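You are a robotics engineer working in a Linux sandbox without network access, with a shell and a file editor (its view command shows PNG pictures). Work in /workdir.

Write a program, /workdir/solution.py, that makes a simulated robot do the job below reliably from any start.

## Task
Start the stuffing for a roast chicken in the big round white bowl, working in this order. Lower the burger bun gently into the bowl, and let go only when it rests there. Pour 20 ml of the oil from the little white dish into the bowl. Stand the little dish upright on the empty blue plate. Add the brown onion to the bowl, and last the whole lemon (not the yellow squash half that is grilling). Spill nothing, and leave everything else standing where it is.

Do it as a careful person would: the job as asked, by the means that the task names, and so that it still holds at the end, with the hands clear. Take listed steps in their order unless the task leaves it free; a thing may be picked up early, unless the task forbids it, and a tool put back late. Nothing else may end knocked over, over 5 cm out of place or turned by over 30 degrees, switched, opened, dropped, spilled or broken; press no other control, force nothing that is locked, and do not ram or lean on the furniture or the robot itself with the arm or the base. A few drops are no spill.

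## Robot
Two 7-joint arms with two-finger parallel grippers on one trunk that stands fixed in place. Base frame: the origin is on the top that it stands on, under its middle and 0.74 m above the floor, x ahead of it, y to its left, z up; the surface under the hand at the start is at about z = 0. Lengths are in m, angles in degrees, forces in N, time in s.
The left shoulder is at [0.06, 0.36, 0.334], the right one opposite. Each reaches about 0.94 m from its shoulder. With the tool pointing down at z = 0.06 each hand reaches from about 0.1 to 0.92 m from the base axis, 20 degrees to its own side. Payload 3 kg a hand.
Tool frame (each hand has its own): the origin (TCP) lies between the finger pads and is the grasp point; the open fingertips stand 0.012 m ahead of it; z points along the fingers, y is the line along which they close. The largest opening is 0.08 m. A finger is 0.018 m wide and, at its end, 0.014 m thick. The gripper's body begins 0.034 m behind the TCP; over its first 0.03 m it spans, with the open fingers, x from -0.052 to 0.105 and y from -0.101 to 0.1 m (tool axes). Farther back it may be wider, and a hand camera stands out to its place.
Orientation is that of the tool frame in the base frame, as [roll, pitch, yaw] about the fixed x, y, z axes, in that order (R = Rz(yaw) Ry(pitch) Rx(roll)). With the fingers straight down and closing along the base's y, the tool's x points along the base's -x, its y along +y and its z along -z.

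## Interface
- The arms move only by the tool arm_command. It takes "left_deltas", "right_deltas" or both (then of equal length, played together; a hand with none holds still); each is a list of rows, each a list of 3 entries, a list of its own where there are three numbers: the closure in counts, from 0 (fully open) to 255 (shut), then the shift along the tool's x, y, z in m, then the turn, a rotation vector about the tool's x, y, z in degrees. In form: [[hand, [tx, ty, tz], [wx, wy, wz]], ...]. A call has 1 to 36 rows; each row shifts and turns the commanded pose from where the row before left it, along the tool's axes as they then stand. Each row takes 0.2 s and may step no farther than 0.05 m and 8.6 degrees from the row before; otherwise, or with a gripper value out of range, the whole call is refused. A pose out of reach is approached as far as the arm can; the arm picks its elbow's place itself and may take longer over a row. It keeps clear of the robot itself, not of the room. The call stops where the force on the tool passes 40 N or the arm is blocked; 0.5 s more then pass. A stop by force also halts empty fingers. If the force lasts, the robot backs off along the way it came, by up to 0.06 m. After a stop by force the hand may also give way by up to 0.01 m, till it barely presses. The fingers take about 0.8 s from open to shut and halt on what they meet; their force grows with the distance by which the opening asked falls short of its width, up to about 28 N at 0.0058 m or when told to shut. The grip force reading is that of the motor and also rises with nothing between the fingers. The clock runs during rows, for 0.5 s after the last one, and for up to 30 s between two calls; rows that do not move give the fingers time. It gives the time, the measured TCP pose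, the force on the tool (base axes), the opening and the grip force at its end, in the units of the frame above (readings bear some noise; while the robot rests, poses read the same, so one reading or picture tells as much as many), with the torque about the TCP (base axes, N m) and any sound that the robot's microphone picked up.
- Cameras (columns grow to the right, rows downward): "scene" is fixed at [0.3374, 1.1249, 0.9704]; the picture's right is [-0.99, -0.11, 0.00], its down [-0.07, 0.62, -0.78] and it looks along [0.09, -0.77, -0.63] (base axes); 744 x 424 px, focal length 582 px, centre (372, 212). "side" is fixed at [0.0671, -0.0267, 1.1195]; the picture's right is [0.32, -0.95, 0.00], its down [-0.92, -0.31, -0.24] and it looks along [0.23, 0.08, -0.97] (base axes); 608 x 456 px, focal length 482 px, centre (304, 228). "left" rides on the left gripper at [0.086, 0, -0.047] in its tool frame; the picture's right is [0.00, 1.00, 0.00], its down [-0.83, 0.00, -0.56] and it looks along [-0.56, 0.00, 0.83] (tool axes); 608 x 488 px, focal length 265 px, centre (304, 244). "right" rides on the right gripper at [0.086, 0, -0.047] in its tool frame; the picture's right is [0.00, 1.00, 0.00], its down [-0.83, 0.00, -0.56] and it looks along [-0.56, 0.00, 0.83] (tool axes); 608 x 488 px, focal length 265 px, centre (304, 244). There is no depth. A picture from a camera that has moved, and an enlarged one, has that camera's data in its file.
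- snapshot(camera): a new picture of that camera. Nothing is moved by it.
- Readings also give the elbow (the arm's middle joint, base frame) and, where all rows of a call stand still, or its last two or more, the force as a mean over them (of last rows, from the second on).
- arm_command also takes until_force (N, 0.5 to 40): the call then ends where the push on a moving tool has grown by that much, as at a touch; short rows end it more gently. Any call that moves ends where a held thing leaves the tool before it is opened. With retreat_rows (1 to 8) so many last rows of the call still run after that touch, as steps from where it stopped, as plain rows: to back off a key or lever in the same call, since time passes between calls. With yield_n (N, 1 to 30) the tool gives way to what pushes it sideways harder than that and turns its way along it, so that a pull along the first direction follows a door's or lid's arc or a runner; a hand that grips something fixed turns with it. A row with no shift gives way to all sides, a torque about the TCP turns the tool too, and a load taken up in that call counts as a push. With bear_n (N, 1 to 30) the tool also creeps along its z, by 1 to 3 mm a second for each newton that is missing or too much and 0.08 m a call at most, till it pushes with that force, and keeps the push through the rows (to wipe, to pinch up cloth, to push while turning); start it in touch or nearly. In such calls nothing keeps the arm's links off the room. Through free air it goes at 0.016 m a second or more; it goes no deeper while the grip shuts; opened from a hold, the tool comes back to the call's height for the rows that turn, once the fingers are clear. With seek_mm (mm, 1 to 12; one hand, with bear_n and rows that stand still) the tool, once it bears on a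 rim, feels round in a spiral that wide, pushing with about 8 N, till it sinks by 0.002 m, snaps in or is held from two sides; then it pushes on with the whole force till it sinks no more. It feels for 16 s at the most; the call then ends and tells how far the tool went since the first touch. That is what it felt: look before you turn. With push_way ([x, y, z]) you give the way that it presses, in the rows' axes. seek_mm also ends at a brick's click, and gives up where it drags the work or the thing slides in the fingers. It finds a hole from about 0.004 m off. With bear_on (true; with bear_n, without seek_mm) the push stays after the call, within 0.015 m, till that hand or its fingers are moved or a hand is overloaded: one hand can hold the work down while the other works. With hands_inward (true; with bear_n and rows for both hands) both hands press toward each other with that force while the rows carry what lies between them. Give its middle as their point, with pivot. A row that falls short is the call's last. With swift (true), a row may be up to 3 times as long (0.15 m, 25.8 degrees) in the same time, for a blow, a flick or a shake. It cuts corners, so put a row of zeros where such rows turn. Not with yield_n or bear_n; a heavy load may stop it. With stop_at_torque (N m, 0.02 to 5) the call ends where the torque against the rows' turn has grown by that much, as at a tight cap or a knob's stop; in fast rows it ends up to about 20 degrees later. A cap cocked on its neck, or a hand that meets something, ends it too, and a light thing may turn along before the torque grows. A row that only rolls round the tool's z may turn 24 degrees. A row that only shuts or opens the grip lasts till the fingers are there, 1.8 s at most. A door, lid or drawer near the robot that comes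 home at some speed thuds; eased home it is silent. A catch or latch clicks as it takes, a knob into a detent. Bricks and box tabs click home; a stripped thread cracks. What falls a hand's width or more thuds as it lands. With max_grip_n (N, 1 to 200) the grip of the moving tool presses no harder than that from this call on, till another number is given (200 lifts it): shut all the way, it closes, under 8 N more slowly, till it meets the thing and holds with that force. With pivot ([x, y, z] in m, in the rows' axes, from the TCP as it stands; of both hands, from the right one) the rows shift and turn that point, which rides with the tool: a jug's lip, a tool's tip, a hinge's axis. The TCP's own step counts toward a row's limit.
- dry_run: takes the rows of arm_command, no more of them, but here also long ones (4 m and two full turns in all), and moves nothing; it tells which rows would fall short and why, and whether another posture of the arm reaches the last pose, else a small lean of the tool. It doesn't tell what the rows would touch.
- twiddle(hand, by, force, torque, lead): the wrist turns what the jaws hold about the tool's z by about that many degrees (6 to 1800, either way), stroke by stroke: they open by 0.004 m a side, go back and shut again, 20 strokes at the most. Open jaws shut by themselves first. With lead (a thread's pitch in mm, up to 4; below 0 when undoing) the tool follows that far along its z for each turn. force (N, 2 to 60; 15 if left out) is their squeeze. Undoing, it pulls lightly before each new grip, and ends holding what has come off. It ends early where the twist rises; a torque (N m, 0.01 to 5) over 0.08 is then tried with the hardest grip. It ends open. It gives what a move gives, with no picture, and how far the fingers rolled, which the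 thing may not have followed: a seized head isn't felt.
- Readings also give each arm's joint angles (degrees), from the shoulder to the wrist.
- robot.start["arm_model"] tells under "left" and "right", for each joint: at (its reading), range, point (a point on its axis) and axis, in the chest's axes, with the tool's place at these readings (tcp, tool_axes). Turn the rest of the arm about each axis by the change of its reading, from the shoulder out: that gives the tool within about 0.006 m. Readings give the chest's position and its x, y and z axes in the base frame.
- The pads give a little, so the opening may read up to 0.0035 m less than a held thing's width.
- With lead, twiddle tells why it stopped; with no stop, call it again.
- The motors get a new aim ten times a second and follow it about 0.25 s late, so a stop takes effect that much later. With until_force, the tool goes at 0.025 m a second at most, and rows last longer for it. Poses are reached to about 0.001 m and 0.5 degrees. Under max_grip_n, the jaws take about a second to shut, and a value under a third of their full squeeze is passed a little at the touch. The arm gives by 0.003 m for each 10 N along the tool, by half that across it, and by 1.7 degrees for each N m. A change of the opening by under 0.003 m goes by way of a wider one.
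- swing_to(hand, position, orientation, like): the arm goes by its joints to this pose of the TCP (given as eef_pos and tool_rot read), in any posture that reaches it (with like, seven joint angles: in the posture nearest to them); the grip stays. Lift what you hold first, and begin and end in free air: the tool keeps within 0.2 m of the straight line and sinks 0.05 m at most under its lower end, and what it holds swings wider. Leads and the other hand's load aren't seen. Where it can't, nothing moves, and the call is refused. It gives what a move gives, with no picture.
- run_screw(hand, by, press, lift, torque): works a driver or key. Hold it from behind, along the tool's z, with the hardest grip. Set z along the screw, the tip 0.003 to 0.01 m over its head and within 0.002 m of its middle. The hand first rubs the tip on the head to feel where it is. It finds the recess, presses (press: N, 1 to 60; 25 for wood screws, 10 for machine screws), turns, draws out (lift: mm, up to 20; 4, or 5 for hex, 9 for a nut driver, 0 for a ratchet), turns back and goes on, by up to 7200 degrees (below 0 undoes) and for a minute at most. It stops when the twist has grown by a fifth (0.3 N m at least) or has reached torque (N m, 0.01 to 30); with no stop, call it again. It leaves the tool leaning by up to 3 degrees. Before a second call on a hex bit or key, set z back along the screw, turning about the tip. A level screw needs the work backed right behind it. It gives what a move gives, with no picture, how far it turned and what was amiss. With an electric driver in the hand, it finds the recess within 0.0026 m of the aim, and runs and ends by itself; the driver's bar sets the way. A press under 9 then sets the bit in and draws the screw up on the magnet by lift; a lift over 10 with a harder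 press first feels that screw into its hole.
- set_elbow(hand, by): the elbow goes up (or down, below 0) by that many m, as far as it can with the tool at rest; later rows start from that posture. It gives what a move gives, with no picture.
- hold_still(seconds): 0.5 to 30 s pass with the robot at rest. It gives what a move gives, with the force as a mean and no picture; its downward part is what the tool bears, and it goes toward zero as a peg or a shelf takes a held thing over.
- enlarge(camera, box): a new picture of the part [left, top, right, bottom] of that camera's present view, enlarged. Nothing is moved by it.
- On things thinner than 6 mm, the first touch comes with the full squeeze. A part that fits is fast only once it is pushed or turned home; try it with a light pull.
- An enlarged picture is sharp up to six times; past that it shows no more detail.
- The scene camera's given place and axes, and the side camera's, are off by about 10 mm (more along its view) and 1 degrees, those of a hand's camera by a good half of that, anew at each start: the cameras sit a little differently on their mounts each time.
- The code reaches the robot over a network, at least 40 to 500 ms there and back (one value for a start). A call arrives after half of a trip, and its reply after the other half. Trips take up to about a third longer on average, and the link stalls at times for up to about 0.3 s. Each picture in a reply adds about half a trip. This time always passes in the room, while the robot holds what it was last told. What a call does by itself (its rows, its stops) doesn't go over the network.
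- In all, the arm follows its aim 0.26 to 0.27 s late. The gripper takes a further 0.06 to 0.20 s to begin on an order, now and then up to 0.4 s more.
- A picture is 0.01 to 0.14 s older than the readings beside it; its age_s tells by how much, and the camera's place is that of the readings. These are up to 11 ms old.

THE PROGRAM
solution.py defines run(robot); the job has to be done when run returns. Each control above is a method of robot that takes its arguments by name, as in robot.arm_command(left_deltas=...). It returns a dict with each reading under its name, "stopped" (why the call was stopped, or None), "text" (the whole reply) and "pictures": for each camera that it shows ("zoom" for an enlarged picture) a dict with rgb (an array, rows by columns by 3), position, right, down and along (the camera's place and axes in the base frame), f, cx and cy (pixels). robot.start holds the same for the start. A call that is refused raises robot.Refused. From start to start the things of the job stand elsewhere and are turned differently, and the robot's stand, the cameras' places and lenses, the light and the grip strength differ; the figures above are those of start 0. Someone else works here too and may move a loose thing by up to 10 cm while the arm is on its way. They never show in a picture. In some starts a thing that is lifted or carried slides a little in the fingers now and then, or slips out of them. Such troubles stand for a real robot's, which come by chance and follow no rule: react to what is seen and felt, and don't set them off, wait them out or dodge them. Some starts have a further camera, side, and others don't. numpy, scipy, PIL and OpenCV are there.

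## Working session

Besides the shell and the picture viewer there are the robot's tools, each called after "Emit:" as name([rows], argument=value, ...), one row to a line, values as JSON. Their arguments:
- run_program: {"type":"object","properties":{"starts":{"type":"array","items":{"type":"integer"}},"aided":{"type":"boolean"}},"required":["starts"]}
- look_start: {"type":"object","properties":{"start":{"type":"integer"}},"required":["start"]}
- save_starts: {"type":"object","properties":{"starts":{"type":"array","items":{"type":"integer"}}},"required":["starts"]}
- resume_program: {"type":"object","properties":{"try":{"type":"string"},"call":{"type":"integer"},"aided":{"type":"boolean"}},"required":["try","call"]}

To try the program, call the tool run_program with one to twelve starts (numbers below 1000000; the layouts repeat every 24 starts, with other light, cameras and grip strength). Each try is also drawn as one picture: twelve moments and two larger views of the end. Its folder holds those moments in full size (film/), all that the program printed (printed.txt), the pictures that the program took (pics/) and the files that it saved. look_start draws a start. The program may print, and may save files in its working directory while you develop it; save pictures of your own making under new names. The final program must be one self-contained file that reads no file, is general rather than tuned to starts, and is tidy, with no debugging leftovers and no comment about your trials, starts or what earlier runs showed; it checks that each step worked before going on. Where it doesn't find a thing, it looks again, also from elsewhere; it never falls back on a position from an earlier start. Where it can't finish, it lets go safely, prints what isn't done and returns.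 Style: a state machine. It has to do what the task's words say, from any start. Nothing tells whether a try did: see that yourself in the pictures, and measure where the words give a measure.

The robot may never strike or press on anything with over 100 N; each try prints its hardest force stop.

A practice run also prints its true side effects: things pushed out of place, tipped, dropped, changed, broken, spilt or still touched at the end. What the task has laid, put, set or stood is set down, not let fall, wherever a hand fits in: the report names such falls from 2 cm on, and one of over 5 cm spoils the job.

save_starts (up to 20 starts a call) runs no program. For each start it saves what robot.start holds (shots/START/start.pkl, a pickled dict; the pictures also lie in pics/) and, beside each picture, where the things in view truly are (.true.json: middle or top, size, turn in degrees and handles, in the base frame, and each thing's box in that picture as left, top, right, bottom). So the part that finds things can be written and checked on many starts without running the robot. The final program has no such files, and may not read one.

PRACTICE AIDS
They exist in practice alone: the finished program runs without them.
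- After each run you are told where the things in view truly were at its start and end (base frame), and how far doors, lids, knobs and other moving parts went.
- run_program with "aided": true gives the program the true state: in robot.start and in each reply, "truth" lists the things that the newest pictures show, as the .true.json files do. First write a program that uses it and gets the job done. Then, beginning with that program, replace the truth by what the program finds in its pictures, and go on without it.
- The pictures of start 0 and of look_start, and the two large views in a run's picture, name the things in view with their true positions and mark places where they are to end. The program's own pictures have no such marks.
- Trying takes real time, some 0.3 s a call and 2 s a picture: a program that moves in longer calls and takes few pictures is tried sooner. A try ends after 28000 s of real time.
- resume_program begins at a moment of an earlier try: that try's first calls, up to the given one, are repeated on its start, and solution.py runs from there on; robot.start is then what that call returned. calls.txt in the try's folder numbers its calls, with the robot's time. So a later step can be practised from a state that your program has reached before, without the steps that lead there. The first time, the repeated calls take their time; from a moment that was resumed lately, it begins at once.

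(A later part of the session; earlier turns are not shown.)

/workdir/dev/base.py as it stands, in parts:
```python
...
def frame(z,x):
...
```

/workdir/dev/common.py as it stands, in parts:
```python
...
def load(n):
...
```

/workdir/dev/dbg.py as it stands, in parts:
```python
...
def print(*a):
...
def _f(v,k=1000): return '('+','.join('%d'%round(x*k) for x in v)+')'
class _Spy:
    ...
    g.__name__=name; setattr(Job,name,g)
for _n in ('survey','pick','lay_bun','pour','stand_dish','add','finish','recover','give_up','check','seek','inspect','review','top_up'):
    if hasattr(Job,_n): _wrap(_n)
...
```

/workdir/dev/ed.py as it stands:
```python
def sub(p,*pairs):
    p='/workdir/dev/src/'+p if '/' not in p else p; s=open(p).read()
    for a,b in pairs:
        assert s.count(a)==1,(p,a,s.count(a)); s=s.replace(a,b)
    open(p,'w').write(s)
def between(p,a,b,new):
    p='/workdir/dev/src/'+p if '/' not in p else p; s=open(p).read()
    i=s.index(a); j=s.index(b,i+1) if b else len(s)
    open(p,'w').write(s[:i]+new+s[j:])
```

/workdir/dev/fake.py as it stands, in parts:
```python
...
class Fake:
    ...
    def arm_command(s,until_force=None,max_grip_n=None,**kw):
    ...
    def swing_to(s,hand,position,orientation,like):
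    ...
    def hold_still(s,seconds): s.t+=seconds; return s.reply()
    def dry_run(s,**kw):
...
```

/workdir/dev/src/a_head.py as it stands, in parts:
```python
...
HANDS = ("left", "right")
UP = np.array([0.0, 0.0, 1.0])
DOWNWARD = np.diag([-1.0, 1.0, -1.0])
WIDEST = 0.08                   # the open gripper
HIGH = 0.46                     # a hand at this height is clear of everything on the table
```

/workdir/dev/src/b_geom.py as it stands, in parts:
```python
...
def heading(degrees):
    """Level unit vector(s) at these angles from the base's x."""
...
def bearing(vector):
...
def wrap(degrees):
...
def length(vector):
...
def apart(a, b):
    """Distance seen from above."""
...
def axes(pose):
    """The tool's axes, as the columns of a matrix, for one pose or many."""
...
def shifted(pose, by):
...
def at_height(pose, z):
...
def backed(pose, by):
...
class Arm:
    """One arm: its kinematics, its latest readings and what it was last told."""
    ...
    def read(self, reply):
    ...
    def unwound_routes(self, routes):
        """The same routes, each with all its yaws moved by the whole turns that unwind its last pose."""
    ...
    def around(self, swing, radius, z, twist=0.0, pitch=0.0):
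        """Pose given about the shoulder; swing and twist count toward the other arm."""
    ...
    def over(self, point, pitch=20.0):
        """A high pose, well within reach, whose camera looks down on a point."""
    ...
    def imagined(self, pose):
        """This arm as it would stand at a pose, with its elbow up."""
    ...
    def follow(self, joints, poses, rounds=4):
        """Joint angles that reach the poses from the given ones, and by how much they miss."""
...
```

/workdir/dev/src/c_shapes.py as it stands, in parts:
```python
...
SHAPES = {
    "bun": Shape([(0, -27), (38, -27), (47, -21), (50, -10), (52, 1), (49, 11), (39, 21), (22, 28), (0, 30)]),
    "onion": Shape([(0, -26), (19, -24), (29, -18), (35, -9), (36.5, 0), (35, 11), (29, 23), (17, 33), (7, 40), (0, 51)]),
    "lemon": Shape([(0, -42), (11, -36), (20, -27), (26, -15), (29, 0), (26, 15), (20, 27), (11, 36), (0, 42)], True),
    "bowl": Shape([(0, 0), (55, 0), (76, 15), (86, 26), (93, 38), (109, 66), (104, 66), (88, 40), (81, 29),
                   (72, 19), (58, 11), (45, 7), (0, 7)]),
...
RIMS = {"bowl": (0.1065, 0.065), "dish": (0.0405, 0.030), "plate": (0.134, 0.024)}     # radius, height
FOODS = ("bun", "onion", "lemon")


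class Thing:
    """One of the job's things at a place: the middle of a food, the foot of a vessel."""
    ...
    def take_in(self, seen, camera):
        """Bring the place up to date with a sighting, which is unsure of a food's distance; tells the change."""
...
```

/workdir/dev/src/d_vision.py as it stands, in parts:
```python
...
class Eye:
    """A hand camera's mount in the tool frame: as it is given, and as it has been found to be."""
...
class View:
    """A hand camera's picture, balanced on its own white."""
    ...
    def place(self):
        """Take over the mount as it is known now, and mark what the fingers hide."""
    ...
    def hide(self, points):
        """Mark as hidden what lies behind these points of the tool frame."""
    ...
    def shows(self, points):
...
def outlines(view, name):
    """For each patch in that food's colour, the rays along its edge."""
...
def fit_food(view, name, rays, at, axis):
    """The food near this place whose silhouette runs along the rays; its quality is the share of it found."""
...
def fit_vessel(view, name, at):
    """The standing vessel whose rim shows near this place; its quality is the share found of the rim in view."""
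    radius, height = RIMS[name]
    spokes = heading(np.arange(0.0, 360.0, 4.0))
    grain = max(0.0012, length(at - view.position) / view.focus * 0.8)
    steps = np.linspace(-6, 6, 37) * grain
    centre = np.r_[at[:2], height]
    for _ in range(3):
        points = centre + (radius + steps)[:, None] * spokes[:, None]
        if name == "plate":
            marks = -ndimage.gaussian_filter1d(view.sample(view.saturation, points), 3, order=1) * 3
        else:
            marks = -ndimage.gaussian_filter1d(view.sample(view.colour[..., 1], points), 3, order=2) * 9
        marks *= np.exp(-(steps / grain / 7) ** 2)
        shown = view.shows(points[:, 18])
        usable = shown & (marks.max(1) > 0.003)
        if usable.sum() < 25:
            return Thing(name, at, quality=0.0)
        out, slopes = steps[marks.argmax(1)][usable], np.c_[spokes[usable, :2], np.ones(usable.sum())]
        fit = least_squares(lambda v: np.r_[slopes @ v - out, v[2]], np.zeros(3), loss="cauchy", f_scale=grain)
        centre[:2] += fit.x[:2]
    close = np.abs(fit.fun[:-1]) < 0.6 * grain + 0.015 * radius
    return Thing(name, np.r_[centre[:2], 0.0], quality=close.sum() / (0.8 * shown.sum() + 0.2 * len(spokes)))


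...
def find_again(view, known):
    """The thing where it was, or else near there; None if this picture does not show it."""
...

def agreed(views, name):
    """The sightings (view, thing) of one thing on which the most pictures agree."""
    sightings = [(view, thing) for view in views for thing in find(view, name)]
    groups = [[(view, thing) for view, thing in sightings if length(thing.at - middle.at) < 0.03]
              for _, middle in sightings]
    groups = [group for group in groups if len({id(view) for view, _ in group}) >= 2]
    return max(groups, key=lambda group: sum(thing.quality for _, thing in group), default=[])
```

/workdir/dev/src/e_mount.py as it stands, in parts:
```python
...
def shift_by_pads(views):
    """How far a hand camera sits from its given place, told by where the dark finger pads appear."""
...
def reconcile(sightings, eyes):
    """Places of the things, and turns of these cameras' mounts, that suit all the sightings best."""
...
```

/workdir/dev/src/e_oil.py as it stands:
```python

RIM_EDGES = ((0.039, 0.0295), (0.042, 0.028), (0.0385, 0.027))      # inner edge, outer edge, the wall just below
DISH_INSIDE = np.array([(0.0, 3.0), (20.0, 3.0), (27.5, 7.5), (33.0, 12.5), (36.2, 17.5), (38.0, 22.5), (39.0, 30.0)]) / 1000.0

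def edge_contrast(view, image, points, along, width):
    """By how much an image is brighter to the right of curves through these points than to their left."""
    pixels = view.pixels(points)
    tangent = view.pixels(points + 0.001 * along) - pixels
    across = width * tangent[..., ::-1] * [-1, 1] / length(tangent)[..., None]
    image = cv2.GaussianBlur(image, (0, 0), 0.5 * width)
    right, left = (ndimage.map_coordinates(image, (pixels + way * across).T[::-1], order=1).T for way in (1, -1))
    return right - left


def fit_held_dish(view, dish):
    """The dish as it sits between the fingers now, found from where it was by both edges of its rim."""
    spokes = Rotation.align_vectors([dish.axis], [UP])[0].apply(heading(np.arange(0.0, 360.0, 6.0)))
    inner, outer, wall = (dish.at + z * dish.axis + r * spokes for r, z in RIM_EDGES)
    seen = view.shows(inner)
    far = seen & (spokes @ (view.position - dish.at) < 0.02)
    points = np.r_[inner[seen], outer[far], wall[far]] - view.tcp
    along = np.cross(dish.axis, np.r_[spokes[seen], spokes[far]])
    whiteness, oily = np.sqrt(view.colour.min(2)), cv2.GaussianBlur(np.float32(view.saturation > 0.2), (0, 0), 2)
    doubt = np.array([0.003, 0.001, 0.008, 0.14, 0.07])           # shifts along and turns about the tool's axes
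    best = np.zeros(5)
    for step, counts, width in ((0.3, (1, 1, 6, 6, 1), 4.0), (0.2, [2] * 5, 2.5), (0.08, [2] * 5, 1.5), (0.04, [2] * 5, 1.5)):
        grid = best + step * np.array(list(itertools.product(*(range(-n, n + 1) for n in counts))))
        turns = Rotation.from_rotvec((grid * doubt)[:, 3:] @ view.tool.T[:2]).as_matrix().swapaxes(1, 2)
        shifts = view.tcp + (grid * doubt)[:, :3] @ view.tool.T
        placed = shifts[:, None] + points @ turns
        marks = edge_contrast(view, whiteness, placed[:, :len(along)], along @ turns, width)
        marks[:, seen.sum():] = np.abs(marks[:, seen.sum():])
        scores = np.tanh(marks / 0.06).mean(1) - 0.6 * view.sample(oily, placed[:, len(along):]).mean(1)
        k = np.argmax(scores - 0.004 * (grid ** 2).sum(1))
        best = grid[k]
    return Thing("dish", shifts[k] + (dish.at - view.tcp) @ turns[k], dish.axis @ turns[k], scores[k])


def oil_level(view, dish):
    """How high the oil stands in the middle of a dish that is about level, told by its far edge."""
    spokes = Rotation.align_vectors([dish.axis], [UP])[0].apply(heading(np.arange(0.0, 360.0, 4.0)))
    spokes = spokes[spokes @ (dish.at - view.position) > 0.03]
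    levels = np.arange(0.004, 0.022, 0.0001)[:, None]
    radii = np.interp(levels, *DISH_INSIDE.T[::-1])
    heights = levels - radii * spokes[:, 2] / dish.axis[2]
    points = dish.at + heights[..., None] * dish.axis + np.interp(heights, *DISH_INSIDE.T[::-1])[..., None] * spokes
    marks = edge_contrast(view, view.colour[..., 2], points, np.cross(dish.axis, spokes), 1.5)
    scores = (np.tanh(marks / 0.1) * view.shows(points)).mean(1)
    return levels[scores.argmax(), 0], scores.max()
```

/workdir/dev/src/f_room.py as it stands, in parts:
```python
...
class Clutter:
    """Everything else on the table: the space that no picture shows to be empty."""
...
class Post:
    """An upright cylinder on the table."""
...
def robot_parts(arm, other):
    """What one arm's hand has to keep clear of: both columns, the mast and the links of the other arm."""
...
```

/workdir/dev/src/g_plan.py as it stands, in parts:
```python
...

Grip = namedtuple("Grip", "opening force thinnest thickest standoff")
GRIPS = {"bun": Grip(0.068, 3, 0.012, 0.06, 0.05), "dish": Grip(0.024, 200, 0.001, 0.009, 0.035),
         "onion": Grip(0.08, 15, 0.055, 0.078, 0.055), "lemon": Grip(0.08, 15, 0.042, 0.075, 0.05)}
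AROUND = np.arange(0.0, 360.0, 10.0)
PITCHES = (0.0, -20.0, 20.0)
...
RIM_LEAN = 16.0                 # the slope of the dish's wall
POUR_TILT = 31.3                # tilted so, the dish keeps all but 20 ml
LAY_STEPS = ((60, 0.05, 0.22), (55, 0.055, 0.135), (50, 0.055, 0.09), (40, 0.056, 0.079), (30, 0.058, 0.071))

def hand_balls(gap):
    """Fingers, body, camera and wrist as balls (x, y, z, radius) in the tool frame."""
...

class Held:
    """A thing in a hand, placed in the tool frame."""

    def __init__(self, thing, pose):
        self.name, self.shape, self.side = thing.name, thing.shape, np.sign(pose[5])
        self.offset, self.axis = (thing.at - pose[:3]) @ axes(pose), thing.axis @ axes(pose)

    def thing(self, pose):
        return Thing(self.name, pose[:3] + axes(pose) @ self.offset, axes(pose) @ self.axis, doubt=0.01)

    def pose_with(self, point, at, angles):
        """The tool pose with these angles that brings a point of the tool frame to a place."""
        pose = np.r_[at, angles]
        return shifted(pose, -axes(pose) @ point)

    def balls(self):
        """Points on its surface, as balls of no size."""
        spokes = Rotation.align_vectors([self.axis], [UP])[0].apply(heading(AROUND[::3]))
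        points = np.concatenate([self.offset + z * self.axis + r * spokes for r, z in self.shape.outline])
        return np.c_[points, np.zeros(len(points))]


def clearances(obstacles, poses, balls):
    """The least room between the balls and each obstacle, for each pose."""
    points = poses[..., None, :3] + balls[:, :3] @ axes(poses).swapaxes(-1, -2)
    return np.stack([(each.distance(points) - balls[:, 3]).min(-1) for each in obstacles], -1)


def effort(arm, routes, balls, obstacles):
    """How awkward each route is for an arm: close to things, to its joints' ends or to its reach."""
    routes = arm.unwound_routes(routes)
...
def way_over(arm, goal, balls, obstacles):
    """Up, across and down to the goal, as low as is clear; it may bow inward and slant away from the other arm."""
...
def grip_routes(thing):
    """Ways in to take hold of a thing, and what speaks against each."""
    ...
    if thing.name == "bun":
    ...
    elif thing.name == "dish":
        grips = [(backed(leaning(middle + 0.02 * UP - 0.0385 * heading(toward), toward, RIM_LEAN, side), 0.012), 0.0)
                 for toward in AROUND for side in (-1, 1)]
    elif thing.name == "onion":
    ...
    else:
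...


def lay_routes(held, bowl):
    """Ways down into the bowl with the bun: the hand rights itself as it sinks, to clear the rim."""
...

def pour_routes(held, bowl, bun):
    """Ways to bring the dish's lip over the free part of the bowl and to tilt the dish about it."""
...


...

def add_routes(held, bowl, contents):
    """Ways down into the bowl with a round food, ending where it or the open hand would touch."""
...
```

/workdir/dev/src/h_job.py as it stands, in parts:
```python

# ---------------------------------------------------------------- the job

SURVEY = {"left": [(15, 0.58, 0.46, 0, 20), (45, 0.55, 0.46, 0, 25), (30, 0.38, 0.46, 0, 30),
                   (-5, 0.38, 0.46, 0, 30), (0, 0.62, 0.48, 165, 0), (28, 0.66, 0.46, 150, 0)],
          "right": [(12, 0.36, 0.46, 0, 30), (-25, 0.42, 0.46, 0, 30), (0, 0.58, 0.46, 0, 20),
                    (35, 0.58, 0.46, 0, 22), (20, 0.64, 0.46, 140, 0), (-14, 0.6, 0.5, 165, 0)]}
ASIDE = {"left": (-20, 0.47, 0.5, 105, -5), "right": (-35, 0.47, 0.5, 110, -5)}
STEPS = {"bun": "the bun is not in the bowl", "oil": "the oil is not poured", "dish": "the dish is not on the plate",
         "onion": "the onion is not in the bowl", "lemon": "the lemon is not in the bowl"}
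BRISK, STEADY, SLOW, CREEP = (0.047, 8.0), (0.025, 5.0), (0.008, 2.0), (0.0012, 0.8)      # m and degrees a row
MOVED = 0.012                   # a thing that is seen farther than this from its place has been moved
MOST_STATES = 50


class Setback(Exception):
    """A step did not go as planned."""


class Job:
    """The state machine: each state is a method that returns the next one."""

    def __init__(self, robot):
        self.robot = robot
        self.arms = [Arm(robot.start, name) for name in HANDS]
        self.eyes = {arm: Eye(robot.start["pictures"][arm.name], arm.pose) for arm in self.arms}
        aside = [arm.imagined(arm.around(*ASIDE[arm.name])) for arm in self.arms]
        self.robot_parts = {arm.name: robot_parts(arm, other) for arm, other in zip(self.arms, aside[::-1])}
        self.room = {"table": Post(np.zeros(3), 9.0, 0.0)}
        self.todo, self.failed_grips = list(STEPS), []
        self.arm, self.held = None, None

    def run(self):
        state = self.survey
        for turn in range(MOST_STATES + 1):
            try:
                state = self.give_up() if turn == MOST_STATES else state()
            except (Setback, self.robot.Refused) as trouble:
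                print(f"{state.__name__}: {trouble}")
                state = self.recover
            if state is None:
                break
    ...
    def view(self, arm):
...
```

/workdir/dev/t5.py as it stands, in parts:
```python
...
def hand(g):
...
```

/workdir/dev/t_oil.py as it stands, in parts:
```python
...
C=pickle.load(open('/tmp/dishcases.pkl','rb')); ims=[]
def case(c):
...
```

```bash
cd /workdir; python3 - <<'E'
exec(open('/workdir/dev/ed.py').read())
sub('e_oil.py',("(0.0385, 0.027))","(0.038, 0.0245))"),("    whiteness, oily = np.sqrt(view.colour.min(2)), cv2.GaussianBlur(np.float32(view.saturation > 0.2), (0, 0), 2)\n",
"    whiteness = np.sqrt(view.colour.min(2))\n    oily = cv2.GaussianBlur(np.float32(view.colour[..., 2] < 0.9 * view.colour[..., 1]), (0, 0), 2)\n"))
E
cat > dev/t_oil2.py <<'E'
exec(open('/workdir/dev/t_oil.py').read().split("if __name__")[0])
R=[]
for d,cs in C.items():
    for i,c in enumerate(cs):
        v,d0,pose=case(c); th=fit_held_dish(v,d0); tr=c[4]; s=np.sign(tr[0][1])
        ih=((th.at+.015*th.axis-pose[:3])@axes(pose)*1e3-tr[0])*[1,s,1]; lv,q=oil_level(v,th)
        toward=heading(pose[3]+90*s); droop=np.degrees(np.arcsin(th.axis@toward)); side=np.degrees(np.arcsin(th.axis@heading(pose[3])))
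        R.append((*ih,droop,side,tr[1],th.quality,lv*1e3,q,c[5],tr[0][2]))
        if abs(ih[1])>1.7 or abs(np.hypot(droop,side)-tr[1])>1.8: print(d,i,np.round(R[-1],1))
R=np.array(R); g=R[:,-1]<30
print('mean',R[g].mean(0)); print('std',R[g].std(0)); print('min',R[g].min(0)); print(R[~g].round(1))
for p in (0,1): print('level',p,R[g&(R[:,9]==p),7].mean(),R[g&(R[:,9]==p),7].std())
E
python3 dev/t_oil2.py
```

```text
runs/018_start6 7 [ 2.8 -1.1 -1.4  2.6  1.   1.   0.7 12.9  0.7  1.  33. ]
mean [ 1.2215  0.2043 -0.3646  0.36    0.3809  0.6226  0.6846 16.166   0.6386  0.5094 27.1509]
std [1.1546 0.6561 0.9464 0.6841 0.9276 0.5222 0.0495 2.8554 0.0418 0.4999 0.9595]
min [-1.9685 -1.1846 -2.4083 -1.4779 -2.1503  0.      0.5557 12.9     0.5519  0.     25.    ]
[[ 2.8 -1.1 -1.4  2.6  1.   1.   0.7 12.9  0.7  1.  33. ]
 [ 2.   1.3 -0.   1.5  0.7  1.   0.7 13.2  0.7  1.  33. ]
 [ 2.8 -0.3 -0.6  5.8  0.9  5.   0.6 12.8  0.7  1.  38. ]
 [ 1.6 -0.1 -2.   3.2  2.6  3.   0.7 19.   0.7  0.  37. ]
 [ 1.1 -0.  -0.4  3.4  2.1  4.   0.6 19.3  0.7  0.  36. ]
 [-1.2 -0.2  0.9  3.4  1.2  3.   0.6 13.4  0.7  1.  36. ]
 [ 1.2  0.2 -1.4  2.7  2.4  4.   0.6 13.   0.7  1.  37. ]
 [ 1.   0.2  0.5  3.9  2.1  4.   0.7  9.8  0.7  1.  37. ]
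 [ 1.1 -0.2  0.2  4.   2.3  4.   0.7  9.5  0.7  1.  37. ]]
level 0 19.0615384615385 0.2481887046907963
level 1 13.377777777777801 0.3119037521692942
```

```bash
cd /workdir; for d in runs/018_start* runs/019_start{8,10,11,12,13,14,15}; do echo $d $(sed -n '/== lay_bun/,/== inspect/p' $d/log.txt | grep -E " hold " | grep -oE "F\[.*\]" | sed 's/.*, //;s/\]//' | tr '\n' ' '); done; python3 - <<'E'
import pickle
s=pickle.load(open('/workdir/shots/0/start.pkl','rb')); print([k for k in s])
E
grep -m3 -n "mean" runs/018_start0/calls.txt | cut -c1-300
```

```text
runs/018_start0 -0.53 -0.33 0.43
runs/018_start3 -0.95 -0.81 0.52
runs/018_start6 -0.84 -0.85 0.63
runs/018_start7 -0.96 -0.74 0.63
runs/019_start8 -0.91 -0.97 0.59
runs/019_start10 -0.8 -0.82 0.45
runs/019_start11 -0.73 -0.6 0.52
runs/019_start12 -0.8 -0.57 0.45
runs/019_start13 -0.85 -0.74 0.48
runs/019_start14 -0.85 -0.82 0.78
runs/019_start15 -0.86 -0.97 0.36
['stopped', 'text', 't', 'left_eef_pos', 'left_tool_rot', 'left_wrist_force', 'left_wrist_torque', 'left_finger_gap', 'left_gripper_force', 'left_joint angles', 'left_elbow', 'right_eef_pos', 'right_tool_rot', 'right_wrist_force', 'right_wrist_torque', 'right_finger_gap', 'right_gripper_force', 'right_joint angles', 'right_elbow', 'chest position', 'chest axes', 'pictures', 'arm_model']
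```

```bash
cd /workdir; cp -r dev/src dev/src_bak_ctx4; python3 - <<'E'
exec(open('/workdir/dev/ed.py').read())
# ---- vision: vessels keep their foot height
sub('d_vision.py',("    centre = np.r_[at[:2], height]\n","    centre = at + height * UP\n"),
 ("return Thing(name, np.r_[centre[:2], 0.0], quality=","return Thing(name, centre - height * UP, quality="))
sub('e_oil.py',('''def oil_level(view, dish):
    """How high the oil stands in the middle of a dish that is about level, told by its far edge."""''','''def oil_in(view, dish):
    """The ml of oil in a dish that is about level, told by the oil's far edge; None if that does not show."""'''),
 ("    return levels[scores.argmax(), 0], scores.max()\n","    return np.interp(levels[scores.argmax(), 0], *OIL_AT_LEVEL) if scores.max() > 0.35 else None\n"),
 ("\n\ndef edge_contrast","OIL_AT_LEVEL = ((0.006, 0.0095, 0.0134, 0.019, 0.022), (0.0, 4.0, 15.0, 35.0, 47.0))       # m, and ml\n\n\ndef edge_contrast"))
between('g_plan.py','Grip = namedtuple','AROUND = ','''Grip = namedtuple("Grip", "opening force snug thinnest standoff")     # snug: the widest gap of a good hold
GRIPS = {"bun": Grip(0.068, 3.0, 0.026, 0.01, 0.05), "dish": Grip(0.02, 8.0, 0.0065, 0.0012, 0.035),
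         "onion": Grip(0.08, 15.0, 0.078, 0.055, 0.055), "lemon": Grip(0.08, 15.0, 0.075, 0.042, 0.05)}
''')
sub('g_plan.py',("POUR_TILT = 31.3                # tilted so, the dish keeps all but 20 ml\n","TILT_TO_KEEP = ((4.0, 10.0, 15.0, 24.0, 35.0), (43.0, 36.0, 31.3, 25.0, 19.0))      # ml, and the dish's tilt that keeps them\nPLATE_FLOOR = 0.006\n"),
 ("middle + 0.02 * UP - 0.0385 * heading(toward)","middle + 0.017 * UP - 0.0376 * heading(toward)"))
between('g_plan.py','class Held:','    def pose_with','''class Held:
    """A thing in a hand, placed in the tool frame."""

    def __init__(self, thing, pose):
        self.name, self.shape, self.taken_at, self.side = thing.name, thing.shape, pose, np.sign(pose[5])
        self.offset, self.axis = self.gripped = (thing.at - pose[:3]) @ axes(pose), thing.axis @ axes(pose)
        self.oil = []

    def thing(self, pose):
        return Thing(self.name, pose[:3] + axes(pose) @ self.offset, axes(pose) @ self.axis, doubt=0.01)

    def watch(self, view):
        """Follow a dish's slides and read its oil in the hand's picture; mark what the held thing hides."""
        if self.name == "dish":
            offset, axis = self.gripped
            dish = fit_held_dish(view, Thing("dish", view.tcp + view.tool @ offset, view.tool @ axis))
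            seen = (dish.at - view.tcp) @ view.tool, dish.axis @ view.tool
            if dish.quality > 0.4:
                slid = seen[0][2] - offset[2] > 0.003 or length(seen[1] - axis) > 0.045
                self.offset, self.axis = seen if slid else self.gripped
                if dish.axis[2] > 0.99 and (oil := oil_in(view, dish)) is not None:
                    self.oil.append(oil)
        view.hide(self.balls()[:, :3])

    def upright(self, yaw, tilt=0.0):
        """The tool's angles at which the thing stands upright, or tilts away from the fingers."""
        x, y, z = DOWNWARD @ self.axis
        return [yaw, -np.degrees(np.arcsin(x)), np.degrees(np.arctan2(y, z)) - self.side * tilt]

''')
between('g_plan.py','def pour_routes','def add_routes','''def pour_routes(held, bowl, bun, tilt):
    """Ways to bring the dish's lip over the free part of the bowl and to tilt the dish about it."""
    routes, dislike = [], []
    free = heading(bearing(bowl.at - bun.at))
    for toward in AROUND:
        yaw = toward - 90.0 * held.side
        level = axes(np.r_[np.zeros(3), held.upright(yaw)])
        lip = held.offset + (0.03 * UP + held.shape.radius * heading(toward)) @ level
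        spot = bowl.at + 0.042 * free - 0.008 * heading(toward)
        routes.append([held.pose_with(lip, spot + z * UP, held.upright(yaw, angle))
                       for z, angle in ((0.19, 0.0), (0.11, 0.0), (0.105, 17.0), (0.102, tilt - 5.0), (0.1, tilt))])
        dislike.append((apart(spot - held.shape.radius * heading(toward), bowl.at) / 0.1) ** 2)
    return np.array(routes), np.array(dislike)


def stand_routes(held, plate):
    """Ways down onto the middle of the plate with the dish."""
    return np.array([[held.pose_with(held.offset, plate.at + z * UP, held.upright(yaw))
                      for z in (0.14, 0.06, PLATE_FLOOR)] for yaw in AROUND]), 0.0


''')
open('/workdir/dev/src/h_job.py','w').write('''

# ---------------------------------------------------------------- the job

SURVEY = {"left": [(15, 0.58, 0.46, 0, 20), (45, 0.55, 0.46, 0, 25), (30, 0.38, 0.46, 0, 30),
                   (-5, 0.38, 0.46, 0, 30), (0, 0.62, 0.48, 165, 0), (28, 0.66, 0.46, 150, 0)],
          "right": [(12, 0.36, 0.46, 0, 30), (-25, 0.42, 0.46, 0, 30), (0, 0.58, 0.46, 0, 20),
                    (35, 0.58, 0.46, 0, 22), (20, 0.64, 0.46, 140, 0), (-14, 0.6, 0.5, 165, 0)]}
ASIDE = {"left": (-20, 0.47, 0.5, 105, -5), "right": (-35, 0.47, 0.5, 110, -5)}
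STEPS = {"bun": "the bun is not in the bowl", "oil": "the oil is not poured", "dish": "the dish is not on the plate",
         "onion": "the onion is not in the bowl", "lemon": "the lemon is not in the bowl"}
BRISK, STEADY, SLOW, CREEP = (0.047, 8.0), (0.025, 5.0), (0.008, 2.0), (0.0012, 0.8)      # m and degrees a row
OIL_WANTED = 20.0               # ml
MOVED = 0.012                   # a thing that is seen farther than this from its place has been moved
MOST_STATES, MOST_SETBACKS = 60, 7


class Setback(Exception):
    """A step did not go as planned."""


class Job:
    """The state machine: each state is a method that returns the next one."""

    def __init__(self, robot):
        self.robot = robot
        self.arms = [Arm(robot.start, name) for name in HANDS]
        self.eyes = {arm: Eye(robot.start["pictures"][arm.name], arm.pose) for arm in self.arms}
        aside = [arm.imagined(arm.around(*ASIDE[arm.name])) for arm in self.arms]
        self.robot_parts = {arm.name: robot_parts(arm, other) for arm, other in zip(self.arms, aside[::-1])}
        self.room = {"table": Post(np.zeros(3), 9.0, 0.0)}
        self.todo, self.failed_grips, self.setbacks = list(STEPS), [], 0
        self.arm, self.held = self.arms[0], None
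        self.oil_to_keep, self.tilt = None, np.interp(OIL_WANTED, *TILT_TO_KEEP)

    def run(self):
        state = self.survey
        for turn in itertools.count():
            if turn == MOST_STATES or self.setbacks == MOST_SETBACKS:
                state = self.give_up
            try:
                state = state()
            except (Setback, self.robot.Refused) as trouble:
                print(f"{state.__name__}: {trouble}")
                self.setbacks += 1
                state = None if state == self.give_up else self.recover
            if state is None:
                break
        print("Not done: " + "; ".join(STEPS[step] for step in self.todo) if self.todo else "The job is done.")

    # ---- moving

    def note(self, reply):
        for arm in self.arms:
            arm.read(reply)
        return reply

    def play(self, ways, pace=BRISK, eased=False, **options):
        """Lead arms through their poses together; tells why the robot stopped early, if it did."""
        ways = {arm: way or [arm.aim] for arm, way in ways.items()}
        rows = {arm: arm.rows(arm.aim, way, arm.opening, *pace, eased) for arm, way in ways.items()}
        count = max(len(each) for each in rows.values())
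        for each in rows.values():
            each += [[each[-1][0], [0.0] * 3, [0.0] * 3]] * (count - len(each))
        for first in range(0, count, 36):
            deltas = {arm.name + "_deltas": each[first:first + 36] for arm, each in rows.items()}
            stopped = self.note(self.robot.arm_command(**deltas, **options))["stopped"]
            if stopped:
                break
        for arm, way in ways.items():
            short = length(arm.pose[:3] - way[-1][:3]) > 0.01 or np.abs(axes(arm.pose) - axes(way[-1])).max() > 0.06
            stopped = stopped or ("the arm fell short" if short else None)
            arm.aim = arm.pose if stopped else way[-1]
        self.check_hold(stopped)
        return stopped

    def move(self, way, pace=BRISK, eased=False, **options):
        stopped = self.play({self.arm: list(way)}, pace, eased, **options)
        if stopped:
            raise Setback(stopped)

    def feel(self, way, force, pace=CREEP):
        """Go slowly until something is touched; tells whether that happened."""
        return bool(self.play({self.arm: list(way)}, pace, until_force=force))

    def rest(self, seconds=0.5):
        """Stand still; tells the mean upward force on the working hand."""
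        reply = self.note(self.robot.hold_still(seconds=seconds))
        for arm in self.arms:
            arm.aim = arm.pose
        self.check_hold()
        return reply[self.arm.name + "_mean force"][2]

    def swing(self, arm, goal):
        """Take an empty hand up clear of the table, then by its joints to a high pose, the elbow up."""
        if np.abs(goal - arm.aim).max() < 1 and length(goal[:3] - arm.aim[:3]) < 0.01:
            return
        if arm.aim[2] < HIGH - 0.03:
            above = np.r_[arm.over(arm.aim[:3])[:3], arm.aim[3], 0.0, 0.0]
            self.play({arm: way_over(arm, above, hand_balls(WIDEST), self.obstacles(arm))})
        if arm.pose[2] < HIGH - 0.08:
            raise Setback("the hand did not come clear of the table")
        turn = Rotation.from_matrix(axes(goal)).as_euler("xyz", degrees=True)
        like = np.degrees(arm.imagined(goal).joints)
        self.note(self.robot.swing_to(hand=arm.name, position=goal[:3].tolist(), orientation=turn.tolist(),
                                      like=like.tolist()))
        arm.aim = arm.pose

    def stand_aside(self, arm):
        self.swing(arm, arm.around(*ASIDE[arm.name]))

    def obstacles(self, arm, *without):
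        return [each for name, each in self.room.items() if name not in without] + self.robot_parts[arm.name]

    def balls(self):
        if self.held:
            return np.r_[hand_balls(self.arm.gap), self.held.balls()]
        return hand_balls(self.arm.opening)

    def travel(self, goal):
        way = way_over(self.arm, goal, self.balls(), self.obstacles(self.arm))
        self.move(way, STEADY if self.held else BRISK, eased=True)

    # ---- gripping

    def squeeze(self, name):
        """Shut the fingers on a thing, and a little harder for as long as they are not snug."""
        grip = GRIPS[name]
        if name == "dish":
            self.arm.opening = 0.005          # so that its thin wall is not met with the full squeeze
            self.move([], max_grip_n=grip.force)
        self.arm.opening = 0.0
        for force in (1.0, 1.0, 1.15, 1.3, 1.5):
            self.move([], max_grip_n=force * grip.force)
            self.rest(1.5)
            if self.arm.gap < grip.snug:
                self.held = Held(self.room.pop(name), self.arm.pose)
                return self.check_hold()
        raise Setback(f"the fingers did not shut snugly on the {name}")

    def check_hold(self, stopped=None):
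        if self.held and (self.arm.gap < GRIPS[self.held.name].thinnest or "left the tool" in (stopped or "")):
            lost = self.let_go()
            raise Setback(f"the {lost} is not between the fingers")

    def let_go(self):
        """Note the held thing as lying where it is; tells its name."""
        held, self.held = self.held, None
        self.room[held.name] = held.thing(self.arm.pose)
        return held.name

    def set_down(self, pose):
        """Lower the held thing about to this pose until it is borne, open the fingers and draw back."""
        arm = self.arm
        if not (self.feel([shifted(pose, 0.012 * UP)], 2.0, SLOW) or self.feel([shifted(pose, -0.03 * UP)], 2.0)):
            raise Setback(f"the {self.held.name} did not come to rest")
        arm.opening = min(GRIPS[self.let_go()].opening, arm.gap + 0.016)
        self.move([])
        self.move([backed(arm.aim, 0.04)], SLOW)
        self.move([shifted(arm.aim, 0.09 * UP)], STEADY)

    # ---- looking

    def view(self, arm):
        view = View(self.robot.snapshot(camera=arm.name)["pictures"][arm.name], self.eyes[arm], arm.gap)
        if self.held and arm is self.arm:
            self.held.watch(view)
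        return view

    def look(self, name):
        """Find a thing again, with the working hand's camera or else the other; tells how it has moved."""
        self.rest()
        known = self.room[name]
        for arm in sorted(self.arms, key=lambda arm: arm is not self.arm):
            view = self.view(arm)
            seen = find_again(view, known)
            if seen:
                moved = known.take_in(seen, view.position)
                for rider in self.riders(name):
                    self.room[rider].at[:2] += moved[:2]
                return moved
        return None

    def seek(self, name):
        """Look for a thing from higher up, and from other sides."""
        start = self.arm.aim
        high = np.r_[self.arm.over(start[:3])[:2], 0.36, start[3:]]
        turn = 50.0 * np.sign(self.arm.over(start[:3])[3] + 45.0 * self.arm.inward - start[3])
        for pose in (high, high + [0, 0, 0, turn, 0, 0], high + [0, 0, 0.06, 2 * turn, 0, 0]):
            self.travel(pose)
            if self.look(name) is not None:
                return
        raise Setback(f"the {name} is not in sight")

    def riders(self, name):
        """What goes along when this thing is moved."""
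        if name == "bun":
            return ["can"] if self.room["bun"].at[2] > 0.1 else []
        return [each for each in GRIPS if each not in self.todo and GOALS[each] == name]

    def at_goal(self, name):
        return apart(self.room[name].at, self.room[GOALS[name]].at) < 0.7 * RIMS[GOALS[name]][0]

    # ---- planning

    def onward(self, held):
        """The stations that a held thing still has to go to: the target and what else is met there, and the routes."""
        bowl = self.room["bowl"]
        if held.name == "bun":
            yield ("bowl", "table"), lay_routes(held, bowl)
        elif held.name == "dish":
            if "oil" in self.todo:
                yield ("bowl", "bun"), pour_routes(held, bowl, self.room["bun"], self.tilt)
            yield ("plate", "table"), stand_routes(held, self.room["plate"])
        else:
            inside = self.riders("bowl")
            yield ("bowl", *inside), add_routes(held, bowl, [self.room[food] for food in inside])

    def grip_costs(self, arm, name):
        """The routes to a thing and their costs for an arm, with what follows counted in."""
        thing = self.room[name]
        routes, dislike = grip_routes(thing)
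        balls, sides = hand_balls(GRIPS[name].opening), np.sign(routes[:, -1, 5])
        cost = effort(arm, routes, balls, self.obstacles(arm, name, *self.riders(name))) + dislike
        for failed in self.failed_grips:
            cost += np.exp(-length(routes[:, 0, :3] - failed[:3]) / 0.05 - np.abs(wrap(routes[:, 0, 3] - failed[3])) / 40)
        for side in np.unique(sides):
            for met, (further, against) in self.onward(Held(thing, routes[sides == side][0, -1])):
                there = arm.imagined(arm.over(self.room[met[0]].at))
                cost[sides == side] += np.min(effort(there, further, balls, self.obstacles(arm, name, *met)) + against)
        return routes, cost

    def reachable(self, routes, cost):
        """The cheapest route that the robot itself says it can follow."""
        arm, cost = self.arm, cost.copy()
        for _ in range(10):
            route = arm.unwound_routes(routes[cost.argmin()])
            if cost.min() > 8:
                break
            way = way_over(arm, route[0], self.balls(), self.obstacles(arm)) + list(route[1:])
            rows = arm.rows(arm.aim, way, arm.opening, 0.12, 24.0)[:36]
            if "every row is in reach" in self.robot.dry_run(**{arm.name + "_deltas": rows})["text"]:
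                return route
            cost += 2 * np.exp(-(length(wrap(routes[:, 0, 3:] - route[0, 3:])) / 25) ** 2)
        raise Setback("no way there is clear and in reach")

    def approach(self, name, route):
        """Go to the route's first two poses and look from each; gives the rest, or None if the thing has moved."""
        self.travel(route[0])
        moved = self.look(name)
        if moved is not None and length(moved) < MOVED:
            route[:, :3] += moved
            self.move(route[1:2], STEADY, eased=True)
            moved = self.look(name)
            if moved is not None and length(moved) < MOVED:
                return route[1:] + np.r_[moved, 0, 0, 0]
            self.move(route[:1], STEADY, eased=True)
            if moved is None and (moved := self.look(name)) is not None and length(moved) < MOVED:
                self.move(route[1:2], STEADY, eased=True)
                return route[1:] + np.r_[moved, 0, 0, 0]
        if moved is None:
            self.seek(name)
        return None

    def deliver(self):
        """Bring the held thing close to its next station; gives the route's last poses, or None to plan anew."""
        met, (routes, dislike) = next(self.onward(self.held))
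        cost = effort(self.arm, routes, self.balls(), self.obstacles(self.arm, *met)) + dislike
        return self.approach(met[0], self.reachable(routes, cost))

    def renewed(self, route):
        """The same last poses of a route, for the dish as it sits in the fingers now."""
        routes = self.arm.unwound_routes(next(self.onward(self.held))[1][0])[:, -len(route):]
        return routes[np.abs(routes[:, -1, 3] - route[-1, 3]).argmin()]

    # ---- states

    def survey(self):
        """Look over the table with both hands, each time from a little elsewhere, and find the things and the clutter."""
        views = {arm: [] for arm in self.arms}
        elsewhere = np.array([0, 0.03, 0, 12, 4]) * (0, 1, -1)[self.setbacks % 3]
        for arm in self.arms:
            arm.opening = WIDEST
        self.play({arm: [at_height(arm.aim, max(HIGH, arm.aim[2]))] for arm in self.arms})
        for k in range(len(SURVEY["left"])):
            self.play({arm: [arm.around(*SURVEY[arm.name][k] + elsewhere)] for arm in self.arms})
            for arm in self.arms:
                views[arm].append(self.view(arm))
        for arm in self.arms:
            self.eyes[arm].shift = shift_by_pads(views[arm])
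        views = sum(views.values(), [])
        for view in views:
            view.place()
        sightings = {name: seen for name in SHAPES if (seen := agreed(views, name))}
        found = reconcile(sightings, list(self.eyes.values())) if sightings else {}
        for view in views:
            view.place()
        for name in FOODS:
            if name not in found and "bowl" in found and (thing := find_in_bowl(views, name, found["bowl"])):
                found[name] = thing
        missing = [name for name in SHAPES if name not in found and (name in self.todo or name not in GRIPS)]
        if missing:
            raise Setback("not found: " + ", ".join(missing))
        self.room.update(found)
        self.room["clutter"] = Clutter(views, [self.room[name] for name in SHAPES])
        bun = self.room["bun"]
        if bun.at[2] > 0.1:
            self.room["can"] = Post(bun.at.copy(), 0.033, bun.at[2] - bun.shape.seat)
        return self.next_step

    def next_step(self):
        if not self.todo:
            return self.finish
        step = self.todo[0]
        if self.held:
            return {"bun": self.lay_bun, "oil": self.pour, "dish": self.stand_dish}.get(step, self.add)
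        if step != "oil" and self.at_goal(step):
            self.todo.remove(step)
            return self.next_step
        return self.pick

    def pick(self):
        name = "dish" if self.todo[0] == "oil" else self.todo[0]
        at = self.room[name].at
        self.arm = arm = min(self.arms, key=lambda arm: self.grip_costs(arm.imagined(arm.over(at)), name)[1].min())
        self.stand_aside(self.arms[arm is self.arms[0]])
        self.swing(arm, arm.over(at))
        arm.opening = GRIPS[name].opening
        if self.look(name) is None:
            self.seek(name)
        planned = self.reachable(*self.grip_costs(arm, name))
        route = self.approach(name, planned)
        if route is None:
            return self.pick
        self.failed_grips.append(planned[0])
        self.feel(route, 4.0, SLOW)
        if length(arm.pose[:3] - route[-1, :3]) > 0.005:
            raise Setback(f"something was touched on the way to the {name}")
        self.squeeze(name)
        self.move([shifted(arm.aim, 0.08 * UP)], SLOW, eased=True)
        if name == "dish":
            self.view(arm)
            if self.held.offset[2] - self.held.gripped[0][2] > 0.005:
                return self.put_back
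        self.failed_grips.clear()
        return self.next_step

    def put_back(self):
        """Return the held thing to where it was taken from."""
        self.travel(shifted(self.held.taken_at, 0.08 * UP))
        self.set_down(self.held.taken_at)
        return self.next_step

    def lay_bun(self):
        route = self.deliver()
        if route is None:
            return self.lay_bun
        arm, bowl = self.arm, self.room["bowl"]
        self.feel(route[1:], 2.0)
        for _ in range(4):
            if self.rest(2.5) > -0.1:
                break
            self.feel([shifted(arm.aim, -0.003 * UP)], 2.0)
        else:
            raise Setback("the bowl did not take the bun's weight")
        upper = axes(arm.aim)[:, 1] * np.sign(axes(arm.aim)[2, 1])
        self.let_go()
        self.room["bun"] = Thing("bun", bowl.at + 0.033 * heading(bearing(arm.aim[:3] - bowl.at)) + 0.036 * UP, doubt=0.01)
        for arm.opening in np.arange(arm.gap + 0.007, 0.052, 0.007):
            self.move([shifted(arm.aim, 0.0035 * upper)])       # the lower finger stays where it is, off the wall
        self.move([backed(arm.aim, 0.04)], (0.002, 1.0))
        self.move([backed(arm.aim, 0.13)], STEADY)
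        return self.inspect

    def pour(self):
        route = self.deliver()
        if route is None:
            return self.pour
        oil = self.held.oil
        if self.oil_to_keep is None:
            if not oil:
                raise Setback("the oil in the dish is not to be seen")
            self.oil_to_keep = np.median(oil) - OIL_WANTED
            self.tilt = np.interp(self.oil_to_keep, *TILT_TO_KEEP)
        route = self.renewed(route)
        self.move(route[:2], SLOW)
        self.move(route[2:3], (0.002, 1.0))
        self.view(self.arm)
        route = self.renewed(route)
        self.move(route[3:], (0.002, 1.0))
        self.rest(13.0)
        self.move(route[1::-1], (0.008, 3.0))
        self.rest(2.0)
        oil.clear()
        self.view(self.arm)
        if oil and oil[0] > self.oil_to_keep + 3.0:
            self.tilt += np.interp(self.oil_to_keep, *TILT_TO_KEEP) - np.interp(oil[0], *TILT_TO_KEEP)
            return self.pour
        self.todo.remove("oil")
        return self.next_step

    def stand_dish(self):
        route = self.deliver()
        if route is None:
            return self.stand_dish
        self.set_down(self.renewed(route)[-1])
        return self.inspect

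    def add(self):
        route = self.deliver()
        if route is None:
            return self.add
        self.set_down(route[-1])
        return self.inspect

    def inspect(self):
        """See where the thing has come to rest."""
        if self.look(self.todo[0]) is None:
            self.seek(self.todo[0])
        return self.next_step

    def recover(self):
        """Get clear of things after a setback; what is no longer held is looked for anew."""
        arm = self.arm
        self.rest()
        if not self.held and arm.opening == 0.0:
            arm.opening = GRIPS["dish" if self.todo[0] == "oil" else self.todo[0]].opening
            self.move([])
        if arm.aim[2] < 0.25:
            self.play({arm: [backed(arm.aim, 0.04), shifted(backed(arm.aim, 0.04), 0.06 * UP)]}, SLOW)
        if self.held:
            return self.next_step
        for arm in self.arms:
            self.stand_aside(arm)
        for arm in self.arms:
            self.swing(arm, arm.around(*SURVEY[arm.name][0]))
        return self.survey

    def give_up(self):
        if self.held:
            self.put_back()
        return self.finish()

    def finish(self):
        for arm in self.arms:
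            self.stand_aside(arm)


def run(robot):
    Job(robot).run()
''')
sub('c_shapes.py',('FOODS = ("bun", "onion", "lemon")\n','FOODS = ("bun", "onion", "lemon")\nGOALS = {"bun": "bowl", "dish": "plate", "onion": "bowl", "lemon": "bowl"}\n'))
s=open('/workdir/dev/src/d_vision.py').read()
s=s.replace('''def agreed(views, name):''','''def find_in_bowl(views, name, bowl):
    """A food that lies in the bowl, where others may hide a part of it; None unless two pictures agree on it."""
    views = sorted((view for view in views if view.shows(bowl.at[None])[0]), key=lambda view: apart(view.position, bowl.at))
    found = []
    for view in views[:4]:
        rays = np.concatenate([np.zeros((0, 3)), *outlines(view, name)])
        guesses = bowl.at + 0.045 * UP + 0.045 * heading(np.arange(0.0, 360.0, 30.0))
        found.append(max((fit_food(view, name, rays, guess, UP) for guess in guesses), key=lambda thing: thing.quality))
    found = [thing for thing in found if thing.quality >= 0.55 and 0.02 < thing.at[2] < 0.1]
    return next((a for a, b in itertools.combinations(found, 2) if length(a.at - b.at) < 0.025), None)


def agreed(views, name):''')
open('/workdir/dev/src/d_vision.py','w').write(s)
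E
cat > dev/exp_pour.py <<'E'

def run(robot):
    global _SPY,_JOB
    _SPY=_Spy(robot); _JOB=J=Job(_SPY); J.survey(); J.todo.remove('bun'); spot=J.room['dish'].at.copy()
    final={10:28.,11:31.3,15:35.,2:31.3}[FINAL_KEY(_SPY)]
    J.pick(); arm=J.arm; H=J.held; _b.print('gap',arm.gap,'oil',H.oil)
    yaw=arm.aim[3]; toward=yaw+90*H.side
    def pose(t):
        level=axes(np.r_[np.zeros(3),H.upright(yaw)]); lip=H.offset+(.03*UP+.042*heading(toward))@level
        return H.pose_with(lip,spot+.042*heading(toward)+.11*UP,H.upright(yaw,t))
    def see(tag):
        H.oil.clear(); v=View(_SPY.snapshot(camera=arm.name)['pictures'][arm.name],J.eyes[arm],arm.gap); o,a=H.gripped
        d=fit_held_dish(v,Thing('dish',v.tcp+v.tool@o,v.tool@a)); t=_SPY.raw['dish']
        _b.print(tag,'true tilt',t.get('tilt'),'seen %.1f q%.2f'%(np.degrees(np.arccos(d.axis[2])),d.quality),'inhand z true',_f((np.array(t['centre'])-arm.pose[:3])@axes(arm.pose)),'seen',_f((d.at+.015*d.axis-v.tcp)@v.tool),'oil',oil_in(v,d) if d.axis[2]>.99 else '')
    J.move([pose(0)],SLOW); J.rest(1); see('level')
    for t,wait in ((final-8,8),(final-4,10),(final,13)):
        J.move([pose(17)],SLOW); J.move([pose(t)],(.002,1.)); J.rest(wait); see('at %.1f'%t); J.move([pose(0)],(.008,3)); J.rest(2); see('   level')
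    J.put_back()
def FINAL_KEY(s):
    c=s.raw['dish']['centre']; return min({10:(.247,-.287),11:(.44,-.239),15:(.285,-.424)}.items(),key=lambda kv:np.hypot(kv[1][0]-c[0],kv[1][1]-c[1]))[0]
E
sed -i "s/'survey','pick','lay_bun'/'survey','put_back','pick','lay_bun'/" dev/dbg.py; dev/build.sh dev/dbg.py dev/exp_pour.py
```

```text
1406 solution.py
```

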